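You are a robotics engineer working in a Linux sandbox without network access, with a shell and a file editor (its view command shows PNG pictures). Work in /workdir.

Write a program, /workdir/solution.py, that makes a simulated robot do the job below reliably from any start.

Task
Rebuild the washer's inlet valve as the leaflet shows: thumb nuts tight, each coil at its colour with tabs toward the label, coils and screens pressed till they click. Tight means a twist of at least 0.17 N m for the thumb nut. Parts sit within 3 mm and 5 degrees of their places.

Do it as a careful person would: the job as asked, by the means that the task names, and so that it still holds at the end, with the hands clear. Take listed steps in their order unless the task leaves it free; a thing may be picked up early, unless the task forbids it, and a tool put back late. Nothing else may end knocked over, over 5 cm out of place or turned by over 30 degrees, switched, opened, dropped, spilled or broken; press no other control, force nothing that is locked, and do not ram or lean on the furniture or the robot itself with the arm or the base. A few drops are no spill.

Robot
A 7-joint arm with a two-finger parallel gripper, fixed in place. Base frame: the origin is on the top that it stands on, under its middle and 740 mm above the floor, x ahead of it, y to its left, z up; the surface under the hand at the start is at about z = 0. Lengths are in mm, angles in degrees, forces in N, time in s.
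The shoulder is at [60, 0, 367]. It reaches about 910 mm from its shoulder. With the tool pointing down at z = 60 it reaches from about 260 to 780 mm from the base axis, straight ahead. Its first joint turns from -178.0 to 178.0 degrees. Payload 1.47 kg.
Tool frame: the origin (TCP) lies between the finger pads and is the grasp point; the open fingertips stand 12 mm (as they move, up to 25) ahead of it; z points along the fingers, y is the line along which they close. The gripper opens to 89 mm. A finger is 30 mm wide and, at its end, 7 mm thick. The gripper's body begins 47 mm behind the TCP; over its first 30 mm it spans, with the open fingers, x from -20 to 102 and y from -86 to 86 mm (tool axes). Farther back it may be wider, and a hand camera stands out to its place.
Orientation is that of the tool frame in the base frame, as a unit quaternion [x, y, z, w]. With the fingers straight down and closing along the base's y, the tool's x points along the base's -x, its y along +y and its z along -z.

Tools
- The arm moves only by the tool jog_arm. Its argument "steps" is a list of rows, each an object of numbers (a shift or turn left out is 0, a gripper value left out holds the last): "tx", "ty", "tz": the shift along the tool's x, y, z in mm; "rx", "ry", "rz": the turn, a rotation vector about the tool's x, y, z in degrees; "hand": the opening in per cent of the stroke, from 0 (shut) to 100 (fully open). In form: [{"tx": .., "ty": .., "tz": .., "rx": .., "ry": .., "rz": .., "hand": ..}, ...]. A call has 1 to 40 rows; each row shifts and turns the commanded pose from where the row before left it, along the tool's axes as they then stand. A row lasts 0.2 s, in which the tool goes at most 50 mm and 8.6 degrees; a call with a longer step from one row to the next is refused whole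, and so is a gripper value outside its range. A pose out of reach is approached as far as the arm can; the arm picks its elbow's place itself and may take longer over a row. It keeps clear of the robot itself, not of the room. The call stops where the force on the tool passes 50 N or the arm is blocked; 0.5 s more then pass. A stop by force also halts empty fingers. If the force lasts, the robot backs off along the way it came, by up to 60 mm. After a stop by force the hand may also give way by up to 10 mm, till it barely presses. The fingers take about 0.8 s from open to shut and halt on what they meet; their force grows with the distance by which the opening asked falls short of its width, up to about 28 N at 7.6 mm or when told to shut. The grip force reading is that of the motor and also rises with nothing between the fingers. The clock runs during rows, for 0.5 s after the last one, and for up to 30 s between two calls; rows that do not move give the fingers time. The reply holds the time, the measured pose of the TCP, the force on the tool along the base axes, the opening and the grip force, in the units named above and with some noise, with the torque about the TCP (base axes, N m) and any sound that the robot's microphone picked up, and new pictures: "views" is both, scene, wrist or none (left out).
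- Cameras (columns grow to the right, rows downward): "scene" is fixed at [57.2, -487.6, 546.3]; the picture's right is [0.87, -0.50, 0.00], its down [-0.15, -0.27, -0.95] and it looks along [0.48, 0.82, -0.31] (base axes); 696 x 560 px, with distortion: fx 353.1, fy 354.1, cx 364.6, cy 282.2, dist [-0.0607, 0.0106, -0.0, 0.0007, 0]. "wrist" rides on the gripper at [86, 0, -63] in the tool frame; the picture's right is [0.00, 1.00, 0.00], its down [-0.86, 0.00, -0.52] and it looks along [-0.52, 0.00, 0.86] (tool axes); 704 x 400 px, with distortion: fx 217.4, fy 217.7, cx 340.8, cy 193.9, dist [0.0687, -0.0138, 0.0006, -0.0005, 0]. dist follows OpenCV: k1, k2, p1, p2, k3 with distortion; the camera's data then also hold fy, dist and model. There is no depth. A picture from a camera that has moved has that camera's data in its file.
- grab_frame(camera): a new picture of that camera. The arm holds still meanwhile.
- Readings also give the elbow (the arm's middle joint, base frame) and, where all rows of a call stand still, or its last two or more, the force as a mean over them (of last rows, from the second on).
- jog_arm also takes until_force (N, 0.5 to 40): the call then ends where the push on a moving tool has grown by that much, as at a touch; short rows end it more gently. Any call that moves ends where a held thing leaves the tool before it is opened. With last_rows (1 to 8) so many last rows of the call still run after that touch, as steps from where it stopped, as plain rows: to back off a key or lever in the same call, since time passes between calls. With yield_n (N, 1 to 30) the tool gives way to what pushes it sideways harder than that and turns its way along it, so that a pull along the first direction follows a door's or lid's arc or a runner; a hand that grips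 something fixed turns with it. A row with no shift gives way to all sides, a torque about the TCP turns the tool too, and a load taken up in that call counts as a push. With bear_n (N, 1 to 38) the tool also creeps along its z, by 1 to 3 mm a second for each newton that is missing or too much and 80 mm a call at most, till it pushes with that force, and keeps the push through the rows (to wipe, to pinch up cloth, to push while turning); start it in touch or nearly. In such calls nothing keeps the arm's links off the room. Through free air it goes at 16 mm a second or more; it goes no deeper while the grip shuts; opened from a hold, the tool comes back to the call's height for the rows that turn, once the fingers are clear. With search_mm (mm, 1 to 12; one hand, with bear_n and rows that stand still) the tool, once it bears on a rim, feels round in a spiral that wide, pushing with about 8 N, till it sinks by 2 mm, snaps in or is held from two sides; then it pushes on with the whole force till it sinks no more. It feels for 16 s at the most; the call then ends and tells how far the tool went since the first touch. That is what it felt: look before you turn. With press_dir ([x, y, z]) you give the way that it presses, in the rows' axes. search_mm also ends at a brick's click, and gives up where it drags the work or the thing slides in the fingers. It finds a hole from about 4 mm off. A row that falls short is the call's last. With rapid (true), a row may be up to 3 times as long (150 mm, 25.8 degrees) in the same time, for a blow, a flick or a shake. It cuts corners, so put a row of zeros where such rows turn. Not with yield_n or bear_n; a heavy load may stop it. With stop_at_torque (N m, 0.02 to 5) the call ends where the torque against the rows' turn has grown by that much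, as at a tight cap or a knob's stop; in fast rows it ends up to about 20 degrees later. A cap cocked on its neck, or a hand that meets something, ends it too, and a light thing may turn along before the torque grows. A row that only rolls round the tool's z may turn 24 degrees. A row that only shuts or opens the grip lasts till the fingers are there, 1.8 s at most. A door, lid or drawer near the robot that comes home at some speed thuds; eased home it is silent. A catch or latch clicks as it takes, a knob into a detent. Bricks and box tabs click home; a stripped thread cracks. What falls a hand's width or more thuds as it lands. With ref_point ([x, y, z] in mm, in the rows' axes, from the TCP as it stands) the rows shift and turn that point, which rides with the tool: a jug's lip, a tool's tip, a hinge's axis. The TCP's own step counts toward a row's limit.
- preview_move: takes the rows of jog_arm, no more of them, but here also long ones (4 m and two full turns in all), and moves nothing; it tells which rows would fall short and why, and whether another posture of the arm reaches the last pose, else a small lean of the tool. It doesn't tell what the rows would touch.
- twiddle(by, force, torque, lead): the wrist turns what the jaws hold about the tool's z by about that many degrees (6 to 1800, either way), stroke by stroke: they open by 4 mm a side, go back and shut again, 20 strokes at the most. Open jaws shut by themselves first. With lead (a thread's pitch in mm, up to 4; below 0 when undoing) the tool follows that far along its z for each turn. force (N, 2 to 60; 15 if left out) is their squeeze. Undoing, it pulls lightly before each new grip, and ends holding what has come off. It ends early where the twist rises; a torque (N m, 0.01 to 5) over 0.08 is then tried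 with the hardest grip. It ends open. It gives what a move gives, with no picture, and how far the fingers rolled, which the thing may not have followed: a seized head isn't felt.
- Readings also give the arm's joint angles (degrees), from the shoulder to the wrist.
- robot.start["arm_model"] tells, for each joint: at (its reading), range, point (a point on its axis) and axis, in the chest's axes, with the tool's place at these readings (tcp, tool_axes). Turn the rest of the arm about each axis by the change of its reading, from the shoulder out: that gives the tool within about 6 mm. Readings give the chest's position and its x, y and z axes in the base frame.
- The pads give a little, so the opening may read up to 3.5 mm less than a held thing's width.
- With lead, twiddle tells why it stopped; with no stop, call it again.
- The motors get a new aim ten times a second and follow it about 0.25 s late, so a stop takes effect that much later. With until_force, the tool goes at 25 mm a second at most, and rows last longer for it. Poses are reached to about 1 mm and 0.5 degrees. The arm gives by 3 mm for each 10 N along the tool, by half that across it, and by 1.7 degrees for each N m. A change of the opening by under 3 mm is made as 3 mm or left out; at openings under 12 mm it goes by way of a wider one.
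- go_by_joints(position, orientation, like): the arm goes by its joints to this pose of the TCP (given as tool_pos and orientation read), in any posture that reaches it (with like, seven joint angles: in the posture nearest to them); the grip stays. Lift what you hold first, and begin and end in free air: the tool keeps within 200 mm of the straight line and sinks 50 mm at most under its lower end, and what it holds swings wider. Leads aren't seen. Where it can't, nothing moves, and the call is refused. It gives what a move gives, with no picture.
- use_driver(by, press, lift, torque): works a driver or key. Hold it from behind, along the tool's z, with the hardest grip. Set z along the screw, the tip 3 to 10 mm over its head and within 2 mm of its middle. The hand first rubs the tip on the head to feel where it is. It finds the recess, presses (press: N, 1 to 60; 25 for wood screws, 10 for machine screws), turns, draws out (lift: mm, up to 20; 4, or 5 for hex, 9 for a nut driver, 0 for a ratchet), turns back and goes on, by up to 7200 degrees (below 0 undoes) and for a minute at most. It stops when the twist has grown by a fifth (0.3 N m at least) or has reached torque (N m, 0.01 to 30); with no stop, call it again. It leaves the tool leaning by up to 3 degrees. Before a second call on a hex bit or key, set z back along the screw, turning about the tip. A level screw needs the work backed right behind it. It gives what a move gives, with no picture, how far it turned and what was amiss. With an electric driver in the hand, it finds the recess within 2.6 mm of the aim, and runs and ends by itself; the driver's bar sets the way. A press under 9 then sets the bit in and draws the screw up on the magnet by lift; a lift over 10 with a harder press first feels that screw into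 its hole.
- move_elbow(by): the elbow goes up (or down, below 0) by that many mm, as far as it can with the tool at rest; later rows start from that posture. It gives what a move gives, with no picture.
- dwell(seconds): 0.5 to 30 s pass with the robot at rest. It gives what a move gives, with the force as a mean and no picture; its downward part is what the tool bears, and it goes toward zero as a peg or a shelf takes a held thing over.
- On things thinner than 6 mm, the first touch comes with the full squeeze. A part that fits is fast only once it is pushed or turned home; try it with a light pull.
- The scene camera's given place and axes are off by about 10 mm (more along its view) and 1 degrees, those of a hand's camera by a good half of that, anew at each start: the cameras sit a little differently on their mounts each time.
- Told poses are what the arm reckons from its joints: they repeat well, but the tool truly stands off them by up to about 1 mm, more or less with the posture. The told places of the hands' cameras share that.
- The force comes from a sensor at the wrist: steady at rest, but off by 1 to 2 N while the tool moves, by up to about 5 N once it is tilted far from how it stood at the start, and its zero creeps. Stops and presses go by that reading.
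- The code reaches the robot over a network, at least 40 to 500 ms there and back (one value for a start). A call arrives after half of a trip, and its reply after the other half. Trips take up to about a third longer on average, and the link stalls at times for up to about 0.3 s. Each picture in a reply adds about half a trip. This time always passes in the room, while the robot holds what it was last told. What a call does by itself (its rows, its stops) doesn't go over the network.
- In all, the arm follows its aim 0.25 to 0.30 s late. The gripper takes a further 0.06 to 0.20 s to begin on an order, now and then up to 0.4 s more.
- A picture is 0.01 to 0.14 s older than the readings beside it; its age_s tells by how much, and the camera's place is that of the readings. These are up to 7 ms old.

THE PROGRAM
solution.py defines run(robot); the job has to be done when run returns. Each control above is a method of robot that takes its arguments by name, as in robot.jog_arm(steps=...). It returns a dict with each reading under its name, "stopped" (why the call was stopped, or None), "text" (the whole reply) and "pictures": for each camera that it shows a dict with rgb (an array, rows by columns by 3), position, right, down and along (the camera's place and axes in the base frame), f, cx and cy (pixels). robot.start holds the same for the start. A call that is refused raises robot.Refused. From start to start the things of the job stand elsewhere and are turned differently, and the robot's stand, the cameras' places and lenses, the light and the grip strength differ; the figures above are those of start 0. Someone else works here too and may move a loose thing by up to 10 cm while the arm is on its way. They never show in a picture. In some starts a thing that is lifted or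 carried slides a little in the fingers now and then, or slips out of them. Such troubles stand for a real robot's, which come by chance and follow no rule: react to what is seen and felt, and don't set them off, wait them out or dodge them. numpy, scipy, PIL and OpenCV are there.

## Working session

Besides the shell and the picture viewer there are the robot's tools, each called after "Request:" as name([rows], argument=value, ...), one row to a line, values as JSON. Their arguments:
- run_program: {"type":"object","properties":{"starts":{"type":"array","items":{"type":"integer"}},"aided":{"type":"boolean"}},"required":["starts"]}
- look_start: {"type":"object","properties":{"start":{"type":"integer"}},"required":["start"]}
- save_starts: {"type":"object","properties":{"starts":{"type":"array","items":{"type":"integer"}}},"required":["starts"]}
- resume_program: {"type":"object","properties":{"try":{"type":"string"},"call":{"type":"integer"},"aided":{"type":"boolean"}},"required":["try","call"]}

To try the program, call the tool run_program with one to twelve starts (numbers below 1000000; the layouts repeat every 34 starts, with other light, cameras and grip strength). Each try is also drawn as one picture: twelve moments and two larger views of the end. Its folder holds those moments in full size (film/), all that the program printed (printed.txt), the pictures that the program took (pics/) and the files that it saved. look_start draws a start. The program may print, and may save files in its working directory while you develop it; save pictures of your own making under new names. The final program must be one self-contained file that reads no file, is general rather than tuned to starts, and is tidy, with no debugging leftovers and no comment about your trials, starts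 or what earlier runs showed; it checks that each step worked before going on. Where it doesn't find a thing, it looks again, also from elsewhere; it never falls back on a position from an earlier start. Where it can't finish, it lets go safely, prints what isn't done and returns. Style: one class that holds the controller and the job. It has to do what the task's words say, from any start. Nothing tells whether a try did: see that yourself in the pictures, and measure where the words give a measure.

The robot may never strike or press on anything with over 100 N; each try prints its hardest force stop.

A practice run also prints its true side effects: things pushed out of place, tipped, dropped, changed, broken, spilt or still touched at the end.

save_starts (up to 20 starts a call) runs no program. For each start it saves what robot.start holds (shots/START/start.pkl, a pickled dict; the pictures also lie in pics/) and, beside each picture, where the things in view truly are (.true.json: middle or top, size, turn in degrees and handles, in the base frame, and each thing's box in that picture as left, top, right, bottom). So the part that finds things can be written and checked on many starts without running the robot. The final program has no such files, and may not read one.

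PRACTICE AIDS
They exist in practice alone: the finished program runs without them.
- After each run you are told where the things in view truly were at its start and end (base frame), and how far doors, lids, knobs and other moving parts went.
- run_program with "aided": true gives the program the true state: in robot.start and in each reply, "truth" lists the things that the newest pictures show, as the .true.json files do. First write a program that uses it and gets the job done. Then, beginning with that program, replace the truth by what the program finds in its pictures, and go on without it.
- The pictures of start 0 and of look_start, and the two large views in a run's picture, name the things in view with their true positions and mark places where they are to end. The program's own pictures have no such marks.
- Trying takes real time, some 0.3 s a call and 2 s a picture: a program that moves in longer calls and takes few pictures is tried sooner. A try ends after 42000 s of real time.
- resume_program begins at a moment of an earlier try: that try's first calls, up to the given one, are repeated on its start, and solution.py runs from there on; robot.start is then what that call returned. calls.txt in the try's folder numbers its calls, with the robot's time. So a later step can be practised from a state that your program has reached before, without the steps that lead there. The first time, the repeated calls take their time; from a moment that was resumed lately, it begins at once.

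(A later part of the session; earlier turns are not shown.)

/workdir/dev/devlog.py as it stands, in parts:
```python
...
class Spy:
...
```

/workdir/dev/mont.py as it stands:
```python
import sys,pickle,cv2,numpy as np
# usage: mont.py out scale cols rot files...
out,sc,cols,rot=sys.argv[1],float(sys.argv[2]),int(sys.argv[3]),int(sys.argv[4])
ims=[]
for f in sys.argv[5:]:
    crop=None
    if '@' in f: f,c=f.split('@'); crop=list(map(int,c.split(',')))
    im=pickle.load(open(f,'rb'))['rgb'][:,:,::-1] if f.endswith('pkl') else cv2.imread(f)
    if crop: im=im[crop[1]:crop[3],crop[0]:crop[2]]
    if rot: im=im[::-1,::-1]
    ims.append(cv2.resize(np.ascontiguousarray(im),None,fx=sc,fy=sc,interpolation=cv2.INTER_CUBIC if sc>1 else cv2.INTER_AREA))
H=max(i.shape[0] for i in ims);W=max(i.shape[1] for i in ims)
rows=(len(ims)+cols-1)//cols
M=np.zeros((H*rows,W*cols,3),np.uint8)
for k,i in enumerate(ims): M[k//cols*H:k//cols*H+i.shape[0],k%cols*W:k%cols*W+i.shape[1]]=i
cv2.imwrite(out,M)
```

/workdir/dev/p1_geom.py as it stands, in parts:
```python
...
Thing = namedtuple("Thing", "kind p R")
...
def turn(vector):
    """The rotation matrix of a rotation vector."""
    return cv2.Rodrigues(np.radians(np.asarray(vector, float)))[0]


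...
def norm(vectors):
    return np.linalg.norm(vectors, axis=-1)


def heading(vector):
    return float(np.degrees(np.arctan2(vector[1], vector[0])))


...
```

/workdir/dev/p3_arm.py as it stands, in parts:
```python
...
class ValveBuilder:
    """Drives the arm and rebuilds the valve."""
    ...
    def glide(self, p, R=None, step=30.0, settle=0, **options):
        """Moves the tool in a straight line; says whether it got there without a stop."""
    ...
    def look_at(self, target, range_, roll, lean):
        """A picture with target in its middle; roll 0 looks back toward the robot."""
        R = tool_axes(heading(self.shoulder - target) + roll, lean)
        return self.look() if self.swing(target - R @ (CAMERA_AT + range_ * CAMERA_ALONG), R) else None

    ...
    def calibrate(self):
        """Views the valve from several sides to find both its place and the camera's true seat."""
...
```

```bash
cd /workdir; cut -c1-260 runs/008*/log.txt | grep -v '^\(orientation\|chest\|elbow\|joint\|time_s\|finger_f\)'
```

```text
#10 calib 0.76 [0.00 0.00 -0.00 -0.01 -0.15 -0.06] [512.40 -80.90 -6.77] [-0.00 0.00 -160.75] 0.25
#12 calib 0.38 [1.68 1.59 0.64 0.09 -0.11 -0.06] [510.69 -82.44 -6.83] [-0.04 -0.03 -160.75] 0.67
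#14 calib 0.70 [1.49 1.52 1.07 0.11 -0.03 -0.18] [510.69 -82.56 -7.13] [-0.06 -0.03 -160.61] 1.12
#16 calib 0.75 [1.41 1.53 1.01 0.10 -0.02 -0.20] [510.66 -82.58 -7.11] [-0.06 -0.04 -160.59] 1.24
#18 calib 0.75 [1.40 1.70 0.66 0.08 0.01 -0.21] [510.70 -82.70 -6.66] [-0.09 -0.05 -160.58] 1.10
#20 calib 0.75 [1.43 1.62 0.68 0.05 0.01 -0.15] [510.71 -82.74 -6.66] [-0.12 -0.04 -160.65] 1.44
#24 pick <diaphragm [268.00 72.00 -1.66] z[0.00 0.00 1.00] yaw-40.0> <diaphragm [268.50 71.90 -1.66] z[-0.00 -0.00 1.00] yaw-40.0> 0.87 0
#27 low [0.01 0.02 -0.00] 0.59
#31 inhand [-0.95 0.04 0.81] [-0.00 0.61 -0.00] 0.56 0.57 11.50
#34 inhand [-0.74 0.13 0.49] [0.00 0.55 -0.01] 0.29 0.36 11.50
#34 valve [-0.06 0.34 -0.09] [-0.02 0.04 0.06] 0.70
#35 push 3 [-0.36 -0.23 0.80] (-0.50, 0.00, 0.70)
#38 truth (((548.00, -70.00, 39.00), -39.00, 0, (33.00, 46.00)), ((310.00, 36.00, 4.00), -40.00, 0, (-2.00, 11.00)), ((352.00, 1.00, 4.00), -40.00, 0, (-2.00, 11.00)))
#38 seat [0.06 -0.04 0.31] [0.00 0.31 -0.00] 0.78
#43 pick <diaphragm [310.00 36.00 -1.66] z[0.00 0.00 1.00] yaw-40.0> <diaphragm [310.51 36.64 -1.66] z[0.00 -0.00 1.00] yaw-40.0> 0.89 0
#46 low [0.02 -0.19 0.00] 0.74
#50 inhand [-0.75 -0.14 0.58] [-0.01 0.10 0.01] 0.49 0.51 11.50
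#53 inhand [-0.93 0.01 0.78] [0.00 0.17 -0.00] 0.44 0.49 11.50
#53 valve [0.04 0.01 0.00] [-0.02 0.03 0.02] 0.76
#54 push 3 [0.42 0.01 0.70] (0.10, 0.10, 0.30)
#57 truth (((548.00, -70.00, 39.00), -39.00, 0, (33.00, 46.00)), ((510.00, -83.00, 39.00), -30.00, 0, (33.00, 46.00)), ((352.00, 1.00, 4.00), -40.00, 0, (-2.00, 11.00)))
#57 seat [0.29 -0.46 -0.23] [0.46 0.74 -0.04] 0.76
#62 pick <diaphragm [352.00 1.00 -1.66] z[0.00 0.00 1.00] yaw-40.0> <diaphragm [352.45 0.97 -1.65] z[0.00 0.00 1.00] yaw-40.0> 0.88 0
#65 low [0.10 -0.07 -0.01] 0.75
#69 inhand [-1.13 0.00 0.69] [-0.00 1.22 0.00] 0.31 0.42 11.50
#72 inhand [-0.55 0.04 0.08] [-0.00 0.70 -0.00] 0.45 0.49 11.50
#72 valve [-0.12 0.04 0.03] [-0.04 -0.05 0.02] 0.78
#73 push 3 [0.30 -0.45 0.90] (0.10, 0.10, 0.00)
#76 truth (((548.00, -70.00, 39.00), -39.00, 0, (33.00, 46.00)), ((510.00, -83.00, 39.00), -30.00, 0, (33.00, 46.00)), ((473.00, -96.00, 39.00), -22.00, 0, (33.00, 46.00)))
#76 seat [0.10 -0.10 -0.32] [0.76 0.85 -0.01] 0.76
#81 pick <guide tube [303.00 114.00 -1.66] z[0.00 0.00 1.00] yaw-40.0> <guide tube [303.45 114.02 -1.66] z[0.00 0.00 1.00] yaw-40.0> 0.74 0
#84 low [0.25 -0.14 0.00] 0.45
#88 inhand [-0.00 -0.11 -0.00] [-0.04 -0.76 0.01] 0.58 0.60 10.80
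#91 inhand [-0.06 -0.14 -0.06] [-0.04 -0.90 0.02] 0.53 0.55 10.80
#91 valve [-0.16 0.45 -0.15] [-0.02 0.04 0.02] 0.72
#92 push 4 [0.18 -0.27 0.10] (0.10, 0.30, 0.70)
#95 truth (((548.00, -70.00, 57.00), -46.00, 0, (37.00, 77.00)), ((345.00, 78.00, 18.00), -40.00, 0, (-2.00, 38.00)), ((388.00, 43.00, 18.00), -40.00, 0, (-2.00, 38.00)))
#95 seat [0.43 0.08 -0.50] [-0.31 0.55 0.01] 0.59
#100 pick <guide tube [345.00 79.00 -1.66] z[0.00 0.00 1.00] yaw-40.0> <guide tube [345.65 78.56 -1.66] z[0.00 0.00 1.00] yaw-40.0> 0.76 0
#103 low [0.03 0.08 -0.00] 0.56
#107 inhand [-0.20 -0.05 -0.22] [0.03 -1.11 0.00] 0.54 0.54 10.80
#110 inhand [-0.04 -0.08 -0.40] [0.04 -0.96 0.01] 0.51 0.51 10.80
#110 valve [-0.10 0.05 0.06] [-0.01 0.04 0.01] 0.74
#111 push 4 [0.48 0.22 0.00] (0.00, 0.50, 0.10)
#114 truth (((548.00, -70.00, 57.00), -46.00, 0, (37.00, 77.00)), ((511.00, -83.00, 57.00), -36.00, 0, (37.00, 77.00)), ((388.00, 43.00, 18.00), -40.00, 0, (-2.00, 38.00)))
#114 seat [-0.08 -0.15 -0.90] [-0.22 0.21 -0.02] 0.57
#119 pick <guide tube [388.00 43.00 -1.66] z[0.00 0.00 1.00] yaw-40.0> <guide tube [387.71 43.28 -1.66] z[0.00 0.00 1.00] yaw-40.0> 0.77 0
#122 low [0.17 -0.18 -0.00] 0.60
#126 inhand [-0.75 0.14 -0.53] [-0.02 -1.06 -0.02] 0.60 0.59 10.80
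#129 inhand [-0.38 -0.00 -0.17] [-0.00 -1.31 0.00] 0.51 0.52 10.80
#129 valve [-0.08 -0.12 -0.07] [-0.05 -0.03 -0.01] 0.79
#130 push 4 [-0.25 -0.36 -0.10] (0.30, 0.50, 0.00)
#133 truth (((548.00, -70.00, 57.00), -46.00, 0, (37.00, 77.00)), ((511.00, -83.00, 57.00), -36.00, 0, (37.00, 77.00)), ((473.00, -96.00, 57.00), -28.00, 0, (37.00, 77.00)))
#133 seat [0.68 0.25 -0.66] [-0.49 0.53 0.02] 0.59
#138 pick <retainer plate [758.00 -180.00 6.34] z[0.00 0.00 1.00] yaw-35.0> <retainer plate [758.21 -180.41 6.32] z[0.00 -0.00 1.00] yaw-35.5> 0.83 -5
#141 low [0.16 0.25 -0.02] 0.81
#145 inhand [-0.15 -0.18 0.05] [0.19 -0.41 0.01] 0.63 0.65 33.70
#148 inhand [-0.31 0.04 0.05] [-0.01 -0.41 -0.06] 0.73 0.73 33.70
#148 valve [-0.33 -0.01 -0.17] [0.01 -0.00 0.06] 0.75
#150 inhand [-0.29 0.36 0.18] [-0.08 -0.27 -0.09] 0.67 0.67 33.70
#151 push 4 [0.27 -0.12 -0.25] (-0.40, 0.40, 0.30)
#154 truth (((511.00, -83.00, 44.00), 19.00, 0, (40.00, 48.00)))
#154 seat [0.05 -0.11 -0.18] [3.77 1.66 -0.15] 0.58
#159 pick <thumb nut [698.00 -205.00 -1.66] z[0.00 0.00 1.00] yaw-35.0> <thumb nut [698.15 -205.02 -1.66] z[0.00 -0.00 1.00] yaw-35.0> 0.82 0
#162 low [-0.16 0.06 0.02] 0.81
#166 inhand [-0.57 -0.04 0.34] [-0.00 -0.36 0.00] 0.67 0.68 22.90
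#169 inhand [-0.11 -0.02 0.05] [0.01 -0.01 0.00] 0.65 0.65 22.90
#169 valve [0.07 0.44 0.02] [-0.01 -0.00 0.03] 0.73
#170 push 4 [-0.13 0.37 5.12] (0.10, 1.10, -1.40)
#171 truth (((586.00, -56.00, 55.00), 2.00, 0, (46.00, 63.00)), ((755.00, -246.00, 6.00), -35.00, 0, (-2.00, 15.00)))
#173 truth (((586.00, -56.00, 55.00), 2.00, 0, (46.00, 63.00)), ((755.00, -246.00, 6.00), -35.00, 0, (-2.00, 15.00)))
#177 time_s: 357.4
tool_pos: [585.9, -56.1, 79.7]
force: [0.0, 0.9, -0.1]
mean force: [0.0, 0.84, -0.1]
wrist_torque: [-0.13, 0.02, 0.01]
gripper_width: 34.7
fingers rolled: 1080.0
strokes: 7
#178 truth (((586.00, -56.00, 52.00), 2.00, 0, (44.00, 61.00)), ((755.00, -246.00, 6.00), -35.00, 0, (-2.00, 15.00)))
#179 time_s: 428.0
tool_pos: [585.5, -56.2, 78.6]
force: [0.0, 0.8, -0.1]
mean force: [-0.07, 0.82, -0.13]
wrist_torque: [-0.1, 0.02, 0.01]
gripper_width: 34.7
fingers rolled: 1080.0
strokes: 7
#180 truth (((586.00, -56.00, 50.00), 5.00, 0, (42.00, 59.00)), ((755.00, -246.00, 6.00), -35.00, 0, (-2.00, 15.00)))
#181 time_s: 444.6
tool_pos: [585.6, -56.1, 78.1]
force: [0.2, 0.9, -0.1]
mean force: [0.1, 0.91, -0.12]
wrist_torque: [-0.12, 0.05, 0.01]
gripper_width: 34.0
fingers rolled: 48.0
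strokes: 2
stopped: the twist at the wrist rose to the torque asked for
#182 truth (((586.00, -56.00, 50.00), -16.00, 0, (41.00, 59.00)), ((755.00, -246.00, 6.00), -35.00, 0, (-2.00, 15.00)))
#185 truth (((586.00, -56.00, 50.00), -16.00, 0, (41.00, 59.00)), ((755.00, -246.00, 6.00), -35.00, 0, (-2.00, 15.00)))
#185 seat [-0.52 -0.47 -0.09] [-0.15 0.11 0.04] 0.65
#190 pick <thumb nut [755.00 -246.00 -1.66] z[0.00 0.00 1.00] yaw-35.0> <thumb nut [754.95 -245.17 -1.65] z[0.00 -0.00 1.00] yaw-35.0> 0.82 -10
#193 low [0.29 -0.12 0.01] 0.80
#197 inhand [-0.36 -0.21 -0.24] [-0.01 -0.31 0.01] 0.64 0.69 22.90
#200 inhand [-0.73 -0.12 0.17] [0.00 -0.36 0.01] 0.57 0.65 22.90
#200 valve [-0.04 -0.25 -0.08] [0.01 0.00 0.03] 0.78
#201 push 4 [-0.50 0.07 4.81] (0.40, 1.60, 0.70)
#202 truth (((586.00, -56.00, 50.00), -16.00, 0, (41.00, 59.00)), ((435.00, -109.00, 55.00), 3.00, 0, (46.00, 63.00)))
#204 truth (((586.00, -56.00, 50.00), -16.00, 0, (41.00, 59.00)), ((435.00, -109.00, 55.00), 4.00, 0, (46.00, 63.00)))
#208 time_s: 546.8
tool_pos: [434.8, -109.3, 79.1]
force: [0.3, 0.9, 0.1]
mean force: [0.21, 0.93, 0.13]
wrist_torque: [-0.13, 0.08, 0.01]
gripper_width: 34.7
fingers rolled: 1080.0
strokes: 7
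#209 truth (((586.00, -56.00, 50.00), -16.00, 0, (41.00, 59.00)), ((435.00, -109.00, 52.00), 4.00, 0, (44.00, 61.00)))
#210 time_s: 618.2
tool_pos: [435.7, -109.0, 77.9]
force: [0.2, 1.1, 0.1]
mean force: [0.23, 0.98, 0.11]
wrist_torque: [-0.15, 0.05, 0.01]
gripper_width: 34.4
fingers rolled: 1080.0
strokes: 7
#211 truth (((586.00, -56.00, 50.00), -16.00, 0, (42.00, 59.00)), ((435.00, -109.00, 50.00), 9.00, 0, (42.00, 59.00)))
#212 time_s: 631.6
tool_pos: [435.8, -109.2, 77.7]
force: [0.0, 0.8, 0.4]
mean force: [0.2, 0.96, 0.34]
wrist_torque: [-0.11, 0.04, 0.01]
gripper_width: 34.0
fingers rolled: 11.0
strokes: 2
stopped: the twist at the wrist rose to the torque asked for
#213 truth (((586.00, -56.00, 50.00), -16.00, 0, (42.00, 59.00)), ((435.00, -109.00, 50.00), -6.00, 0, (42.00, 59.00)))
#216 truth (((586.00, -56.00, 50.00), -16.00, 0, (42.00, 59.00)), ((435.00, -109.00, 50.00), -6.00, 0, (42.00, 59.00)))
#216 seat [-0.15 -0.10 0.55] [0.01 -0.62 0.01] 0.83
#221 pick <screen [358.00 140.00 -1.66] z[0.00 0.00 1.00] yaw-40.0> <screen [358.21 140.33 -1.65] z[-0.00 0.00 1.00] yaw-40.0> 0.79 0
#224 low [0.35 -0.23 -0.00] 0.38
#228 inhand [-1.15 -0.23 0.27] [-0.03 -0.69 0.02] 0.45 0.50 16.00
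#231 inhand [-0.98 -0.15 0.06] [-0.02 -1.00 0.01] 0.22 0.36 16.00
#231 valve [-0.34 0.22 -0.25] [-0.06 -0.02 -0.08] 0.70
#232 push 4 [0.17 0.14 1.40] (0.30, 0.80, 0.40)
#233 push 15 [0.67 0.24 1.30] (-0.40, 1.00, 1.40)
#234 push 25 [0.77 0.74 -1.60] (0.50, 0.70, 0.80)
#235 push 38 [0.87 0.74 -1.70] (-11.30, 5.80, 28.40)
#238 truth (((558.00, -121.00, 46.00), -48.00, 0, (35.00, 58.00)), ((404.00, 101.00, 9.00), -40.00, 0, (-2.00, 21.00)))
#238 seat [0.10 -0.40 -0.33] [0.36 -1.60 -0.05] 0.65
#243 pick <screen [404.00 101.00 -1.66] z[0.00 0.00 1.00] yaw-40.0> <screen [404.17 101.46 -1.66] z[-0.00 0.00 1.00] yaw-40.0> 0.80 0
#246 low [-0.06 0.08 0.01] 0.47
#250 inhand [-0.82 -0.14 0.47] [-0.02 -0.94 0.01] 0.47 0.47 16.00
#253 inhand [-0.60 -0.32 0.72] [-0.03 -0.28 0.03] 0.38 0.40 16.00
#253 valve [-0.44 0.33 -0.66] [-0.03 -0.00 -0.10] 0.64
#254 push 4 [0.31 0.16 1.40] (-0.10, 0.80, 0.80)
#255 push 15 [0.31 0.16 1.40] (-0.30, 0.80, 1.20)
#256 push 25 [0.71 0.56 -0.50] (-1.00, 1.10, 2.60)
#257 push 38 [0.31 0.56 -1.80] (-12.10, 5.10, 31.10)
#260 truth (((558.00, -121.00, 46.00), -48.00, 0, (35.00, 58.00)), ((497.00, -142.00, 46.00), -36.00, 0, (35.00, 58.00)))
#260 seat [0.07 -0.33 -0.57] [0.26 -1.28 -0.04] 0.66
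#265 pick <red coil [748.00 -308.00 -1.66] z[0.00 0.00 1.00] yaw-35.0> <red coil [747.81 -307.55 -1.65] z[-0.00 0.00 1.00] yaw-35.2> 0.67 -15
#268 low [0.13 -0.04 -0.00] 0.73
#272 inhand [-0.13 -0.24 0.24] [-0.07 -0.15 -0.00] 0.66 0.67 28.10
#275 inhand [-0.30 -0.04 0.21] [-0.23 -0.74 -0.06] 0.63 0.64 28.10
#275 valve [-0.06 0.57 -0.90] [-0.01 0.02 -0.02] 0.81
#276 push 4 [0.86 -0.06 1.70] (-0.60, 0.60, 1.10)
#277 push 15 [1.56 0.34 1.60] (-1.50, 1.00, 2.70)
#278 push 25 [0.86 0.24 0.60] (-0.70, 1.00, 1.20)
#279 push 38 [2.16 0.04 -0.80] (-10.50, 3.50, 31.20)
#282 truth (((549.00, -69.00, 67.00), -160.00, 0, (49.00, 85.00)))
#282 seat [-1.03 -0.03 0.70] [0.70 -0.94 0.31] 0.63
#287 pick <yellow coil [642.00 -233.00 -1.66] z[0.00 0.00 1.00] yaw-35.0> <yellow coil [642.09 -232.46 -1.65] z[0.00 -0.00 1.00] yaw-36.0> 0.72 0
#290 low [-0.18 0.10 0.00] 0.73
#294 inhand [-0.65 -0.01 0.67] [-0.09 -1.48 -0.07] 0.66 0.68 28.10
#297 inhand [-0.16 -0.11 0.38] [0.01 0.73 0.01] 0.71 0.73 28.10
#297 valve [-0.21 0.41 -0.84] [0.00 -0.00 -0.18] 0.74
#298 push 4 [0.54 -0.03 1.80] (0.10, 0.50, 0.90)
#299 push 15 [0.74 -0.03 1.80] (0.40, 0.80, 1.90)
#300 push 25 [0.64 0.07 0.50] (1.30, 0.70, 1.70)
#301 push 38 [1.94 -0.33 -0.80] (-10.20, 3.10, 32.00)
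#304 truth (((511.00, -83.00, 67.00), -160.00, 0, (49.00, 85.00)))
#304 seat [-0.33 0.44 0.44] [0.86 -1.25 -0.39] 0.66
#309 pick <blue coil [695.00 -270.00 -1.66] z[0.00 0.00 1.00] yaw-35.0> <blue coil [695.13 -270.34 -1.66] z[0.00 -0.00 1.00] yaw-35.2> 0.65 0
#312 low [0.17 0.17 -0.02] 0.70
#316 inhand [-0.96 -0.07 0.42] [-0.11 -1.06 -0.03] 0.65 0.63 28.10
#319 inhand [-0.74 -0.11 0.64] [-0.07 -0.12 0.06] 0.71 0.73 28.10
#319 valve [0.64 0.72 -1.66] [-0.01 0.00 0.07] 0.74
#320 push 4 [-0.20 -0.35 1.78] (-0.30, 0.50, 0.60)
#321 push 15 [-0.20 -0.25 0.48] (-0.10, 0.60, -0.70)
#322 push 25 [0.10 -0.25 0.48] (-1.40, 1.00, 2.00)
#323 push 38 [1.60 -0.35 -1.12] (-11.00, 3.70, 32.20)
#326 truth (((473.00, -96.00, 67.00), -160.00, 0, (49.00, 85.00)))
#326 seat [-0.62 0.50 0.20] [0.48 -0.70 -0.45] 0.65
```

```bash
cd /workdir; grep -E '^#(28|35|36|170|172|176|181|212|23[2-6]|25[4-7]|27[6-9]|29[89]|30[01]|32[0-3]) ' runs/008*/spy.txt | cut -c1-330; grep -c . runs/008*/spy.txt; grep -E "sound|heard|REFUSED" runs/008*/spy.txt | cut -c1-20,150-330; ls runs/008*/pics | grep scene; python3 dev/mont.py tmp/a.png 1.3 2 0 $(ls runs/008*/pics/*scene.png | tail -2)
```

```text
#28 53.5 jog_arm n=1 hand=3 -> [268.4, 71.6, 29.1] F[-0.1, 0.0, 0.2] T[-0.01, -0.02, 0.01] w11.5 g22.6  
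#35 68.7 jog_arm until_force=3 n=18 tx=0.07 ty=0.01 tz=18.0 -> [547.9, -69.8, 64.9] F[-0.5, 0.0, 0.7] T[0.02, -0.04, 0.0] w11.5 g22.4 stopped in row 18: force 
#36 69.9 jog_arm n=1 hand=25 -> [548.0, -69.8, 64.9] F[-0.4, 0.0, 0.3] T[0.0, -0.06, 0.01] w22.3 g0.0  
#170 288.1 jog_arm until_force=4 n=24 tx=-0.04 ty=0.05 tz=24.0 -> [586.2, -55.9, 80.5] F[0.1, 1.1, -1.4] T[-0.05, 0.03, 0.01] w22.9 g22.9 stopped in row 16: force 
#172 290.4 jog_arm n=1 hand=37 -> [587.0, -56.3, 81.1] F[0.0, 0.7, 0.0] T[-0.1, 0.01, 0.01] w33.1 g0.1  
#176 295.4 jog_arm until_force=3 n=5 tz=20.0 -> [586.6, -56.2, 81.8] F[0.0, 0.7, 0.0] T[-0.1, 0.02, 0.01] w33.1 g0.0  
#181 444.6 twiddle by=1080 lead=0.8 torque=0.24 force=15 -> [585.6, -56.1, 78.1] F[0.2, 0.9, -0.1] T[-0.12, 0.05, 0.01] w34.0 g0.0 the twist at the wrist rose to the torque asked for {'fingers rolled': 48.0, 'strokes': 2} J[24.3, 39.9, -31.2, 113.2, 35.9, 35.8, 128.2]
#212 631.6 twiddle by=1080 lead=0.8 torque=0.24 force=15 -> [435.8, -109.2, 77.7] F[0.0, 0.8, 0.4] T[-0.11, 0.04, 0.01] w34.0 g0.1 the twist at the wrist rose to the torque asked for {'fingers rolled': 11.0, 'strokes': 2} J[28.4, 24.9, -39.0, 141.9, 42.0, 24.4, 138.2]
#232 665.5 jog_arm until_force=4 n=20 tz=20.0 -> [558.2, -121.1, 73.5] F[0.3, 0.8, 0.4] T[-0.11, 0.06, 0.01] w16.0 g22.9 stopped in row 17: force 
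#233 668.1 jog_arm until_force=15 n=10 tz=9.4 -> [558.7, -121.0, 73.4] F[-0.4, 1.0, 1.4] T[-0.1, 0.08, 0.01] w16.0 g22.6 stopped in row 9: force 
#234 671.9 jog_arm until_force=25 n=14 tz=13.3 -> [558.8, -120.5, 70.5] F[0.5, 0.7, 0.8] T[-0.05, 0.03, 0.04] w16.0 g22.7 stopped in row 14: force {'heard': 'snap'}
#235 675.3 jog_arm until_force=38 n=13 tz=12.4 -> [558.9, -120.5, 70.4] F[-11.3, 5.8, 28.4] T[0.03, 0.37, 0.03] w16.0 g22.8  
#236 677.1 jog_arm n=1 hand=29 -> [558.7, -120.5, 70.3] F[0.3, 0.7, 0.2] T[-0.1, 0.08, 0.01] w25.6 g0.0  
#254 705.4 jog_arm until_force=4 n=20 tx=0.05 ty=-0.03 tz=20.0 -> [498.0, -142.2, 73.5] F[-0.1, 0.8, 0.8] T[-0.1, 0.06, 0.01] w16.0 g20.9 stopped in row 18: force 
#255 708.0 jog_arm until_force=15 n=10 tx=0.02 ty=-0.02 tz=9.4 -> [498.0, -142.2, 73.5] F[-0.3, 0.8, 1.2] T[-0.09, 0.06, 0.01] w16.0 g20.9 stopped in row 9: force 
#256 711.7 jog_arm until_force=25 n=14 tx=0.03 ty=-0.02 tz=13.4 -> [498.4, -141.8, 71.6] F[-1.0, 1.1, 2.6] T[-0.1, 0.07, 0.0] w16.0 g21.2 stopped in row 14: force 
#257 715.3 jog_arm until_force=38 n=14 tx=0.03 ty=-0.02 tz=13.5 -> [498.0, -141.8, 70.3] F[-12.1, 5.1, 31.1] T[0.03, 0.31, -0.02] w16.0 g21.0  {'heard': 'snap'}
#276 751.2 jog_arm until_force=4 n=39 tx=-10.1 ty=0.12 tz=37.67 -> [555.7, -67.1, 83.6] F[-0.6, 0.6, 1.1] T[-0.09, 0.04, 0.03] w28.1 g24.3 stopped in row 36: force 
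#277 753.8 jog_arm until_force=15 n=10 tx=-2.51 ty=0.03 tz=9.37 -> [556.4, -66.7, 83.5] F[-1.5, 1.0, 2.7] T[-0.09, 0.07, 0.03] w28.1 g24.8 stopped in row 9: force 
#278 757.5 jog_arm until_force=25 n=14 tx=-2.0 ty=0.26 tz=13.54 -> [555.7, -66.8, 82.5] F[-0.7, 1.0, 1.2] T[-0.09, 0.03, 0.03] w28.1 g24.4 stopped in row 14: force {'heard': 'snap'}
#279 761.3 jog_arm until_force=38 n=15 tx=-2.36 ty=0.25 tz=14.41 -> [557.0, -67.0, 81.1] F[-10.5, 3.5, 31.2] T[-0.01, 0.56, 0.01] w28.1 g24.6  
#298 798.8 jog_arm until_force=4 n=39 tx=-0.1 ty=-0.05 tz=39.0 -> [511.3, -82.8, 84.4] F[0.1, 0.5, 0.9] T[-0.05, 0.03, 0.01] w28.1 g24.7 stopped in row 37: force 
#299 801.4 jog_arm until_force=15 n=10 tx=-0.02 ty=-0.01 tz=9.8 -> [511.5, -82.8, 84.4] F[0.4, 0.8, 1.9] T[-0.08, 0.03, 0.01] w28.1 g25.2 stopped in row 9: force 
#300 804.9 jog_arm until_force=25 n=14 tx=-0.03 ty=-0.02 tz=13.8 -> [511.4, -82.7, 83.1] F[1.3, 0.7, 1.7] T[-0.09, -0.02, 0.0] w28.1 g25.1 stopped in row 14: force {'heard': 'snap'}
#301 808.7 jog_arm until_force=38 n=15 tx=-0.04 ty=-0.02 tz=14.5 -> [512.7, -83.1, 81.8] F[-10.2, 3.1, 32.0] T[0.08, 0.36, -0.02] w28.1 g25.7  
#320 846.0 jog_arm until_force=4 n=39 tz=39.0 -> [472.6, -96.4, 84.7] F[-0.3, 0.5, 0.6] T[-0.09, 0.03, 0.01] w28.1 g25.0 stopped in row 36: force 
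#321 848.6 jog_arm until_force=15 n=10 tz=9.78 -> [472.6, -96.3, 83.4] F[-0.1, 0.6, -0.7] T[-0.07, 0.03, 0.01] w28.1 g24.5 stopped in row 9: force {'heard': 'snap'}
#322 851.9 jog_arm until_force=25 n=13 tz=12.48 -> [472.9, -96.3, 83.4] F[-1.4, 1.0, 2.0] T[-0.06, 0.07, 0.01] w28.1 g25.1 stopped in row 13: force 
#323 855.8 jog_arm until_force=38 n=15 tz=14.48 -> [474.4, -96.4, 81.8] F[-11.0, 3.7, 32.2] T[0.12, 0.34, 0.01] w28.1 g25.6  
327
#234 671.9 jog_arm uheard': 'snap'}
#257 715.3 jog_arm ud': 'snap'}
#278 757.5 jog_arm u row 14: force {'heard': 'snap'}
#300 804.9 jog_arm u row 14: force {'heard': 'snap'}
#321 848.6 jog_arm uheard': 'snap'}
000_scene.json
000_scene.png
005_scene.json
005_scene.png
008_scene.json
008_scene.png
```

View /workdir/runs/008_start19/film.png

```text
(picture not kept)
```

View /workdir/tmp/a.png

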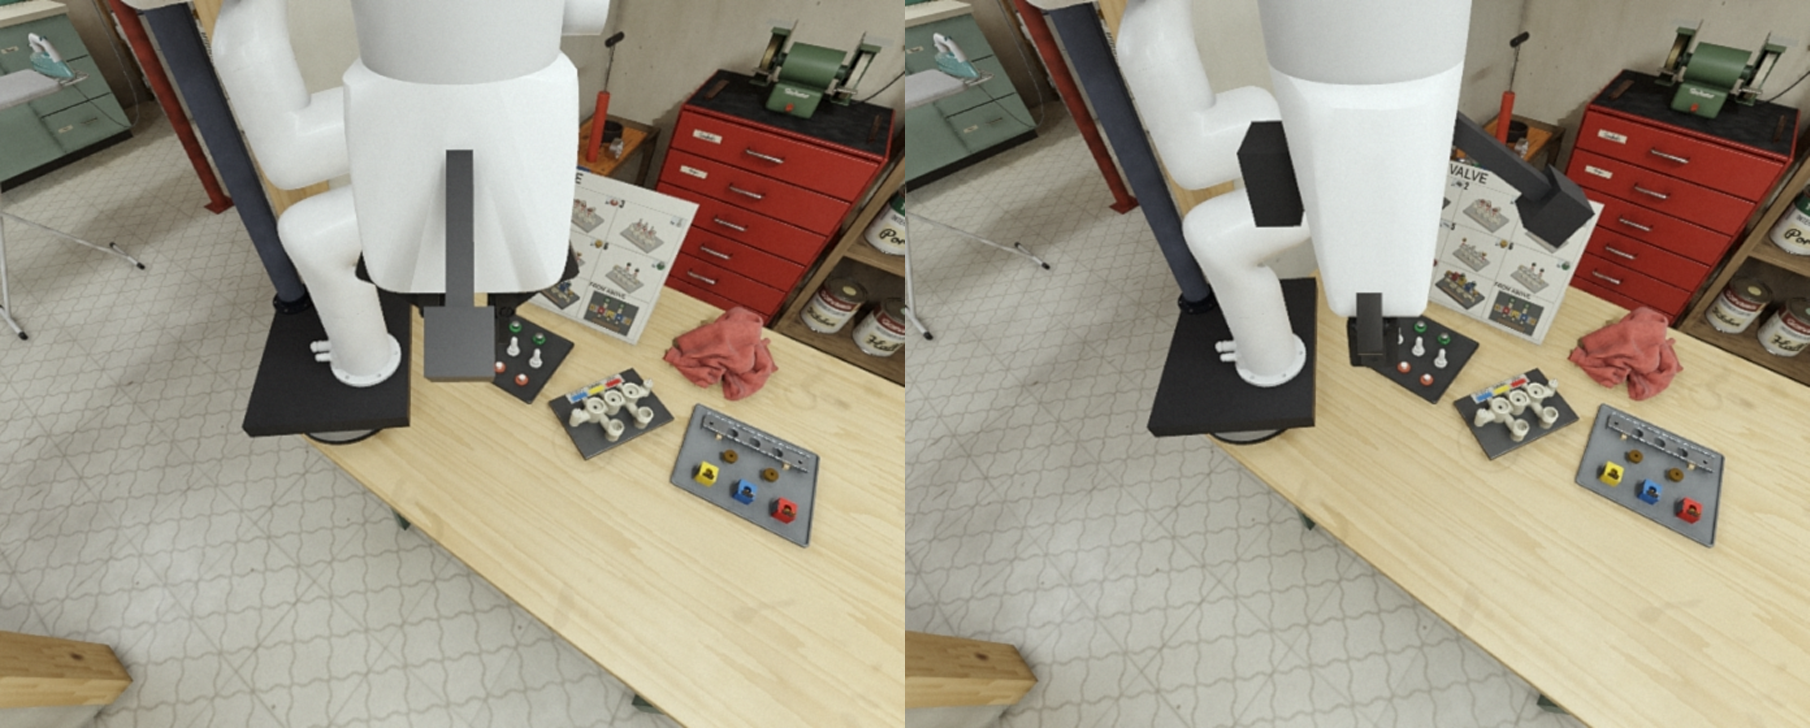

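```bash
cd /workdir/dev; grep -E 'twiddle|^#(167|198|186|217) ' ../runs/008*/spy.txt | sed 's/F\[.*g[0-9.]* //' | cut -c1-250; cat > t2.py <<'E'
def run(robot):
    robot=Spy(robot); b=ValveBuilder(robot); Spy.job=b
    T=robot.start['truth']; v=T[0]; R=turn(Z*v['yaw']); z0=v['foot_top_z'][0]
    pickle.dump(T,open('truth0.pkl','wb'))
    b.valve=Thing('valve',np.r_[v['centre'][:2],0]-5*R[:,1]+[5,-6,0],turn(Z*3)@R)
    b.glide(b.p+Z*(380-b.p[2]),step=45)
    az=heading(b.p-b.shoulder)
    b.look_at(b.shoulder*[1,1,0]+turn(Z*az)@X*450,450,0,-20)
    b.look_at(b.valve.p,450,90,-20)
    b.look_at(b.valve.p,450,0,-20)
    b.calibrate()
    for n in ('guide tube','thumb nut'):
        c=np.mean([t['centre'] for t in T if t['name']==n],axis=0)
        b.look_at(c,230,0,-15 if norm(c-b.shoulder*[1,1,0])<500 else -28)
        b.look_at(c,190,30,0 if norm(c-b.shoulder*[1,1,0])<500 else -15)
E
cat p1_geom.py p3_arm.py devlog.py t2.py > ../solution.py
```

```text
#167 281.4 go_by_joints p=[586.33 -56.27 143.34] -> [586.4, -55.7, 143.5]   J[-6.3, 26.4, 0.3, 114.3, -0.2, 39.6, -24.9]
#177 357.4 twiddle by=1080 lead=0.8 torque=0.24 force=15 -> [585.9, -56.1, 79.7]  {'fingers rolled': 1080.0, 'strokes': 7} J[24.9, 40.3, -32.2, 112.5, 36.1, 37.3, 130.1]
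#179 428.0 twiddle by=1080 lead=0.8 torque=0.24 force=15 -> [585.5, -56.2, 78.6]  {'fingers rolled': 1080.0, 'strokes': 7} J[24.9, 40.1, -31.8, 113.1, 36.2, 36.1, 130.4]
#181 444.6 twiddle by=1080 lead=0.8 torque=0.24 force=15 -> [585.6, -56.1, 78.1] the twist at the wrist rose to the torque asked for {'fingers rolled': 48.0, 'strokes': 2} J[24.3, 39.9, -31.2, 113.2, 35.9, 35.8, 128.2]
#186 450.4 jog_arm n=2 tx=-0.61 ty=0.17 tz=-35.24 -> [585.5, -55.9, 143.5]  
#198 471.2 go_by_joints p=[430.60 -110.77 143.34] -> [430.4, -110.8, 143.9]   J[-18.6, 2.6, 1.8, 152.6, 19.1, 17.5, -53.7]
#208 546.8 twiddle by=1080 lead=0.8 torque=0.24 force=15 -> [434.8, -109.3, 79.1]  {'fingers rolled': 1080.0, 'strokes': 7} J[25.4, 23.4, -36.3, 142.5, 38.3, 23.3, 116.6]
#210 618.2 twiddle by=1080 lead=0.8 torque=0.24 force=15 -> [435.7, -109.0, 77.9]  {'fingers rolled': 1080.0, 'strokes': 7} J[24.0, 23.3, -34.9, 142.4, 37.5, 22.7, 118.3]
#212 631.6 twiddle by=1080 lead=0.8 torque=0.24 force=15 -> [435.8, -109.2, 77.7] the twist at the wrist rose to the torque asked for {'fingers rolled': 11.0, 'strokes': 2} J[28.4, 24.9, -39.0, 141.9, 42.0, 24.4, 138.2]
#217 637.6 jog_arm n=2 tx=0.16 ty=0.42 tz=-35.64 -> [435.3, -109.3, 143.9]  
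```

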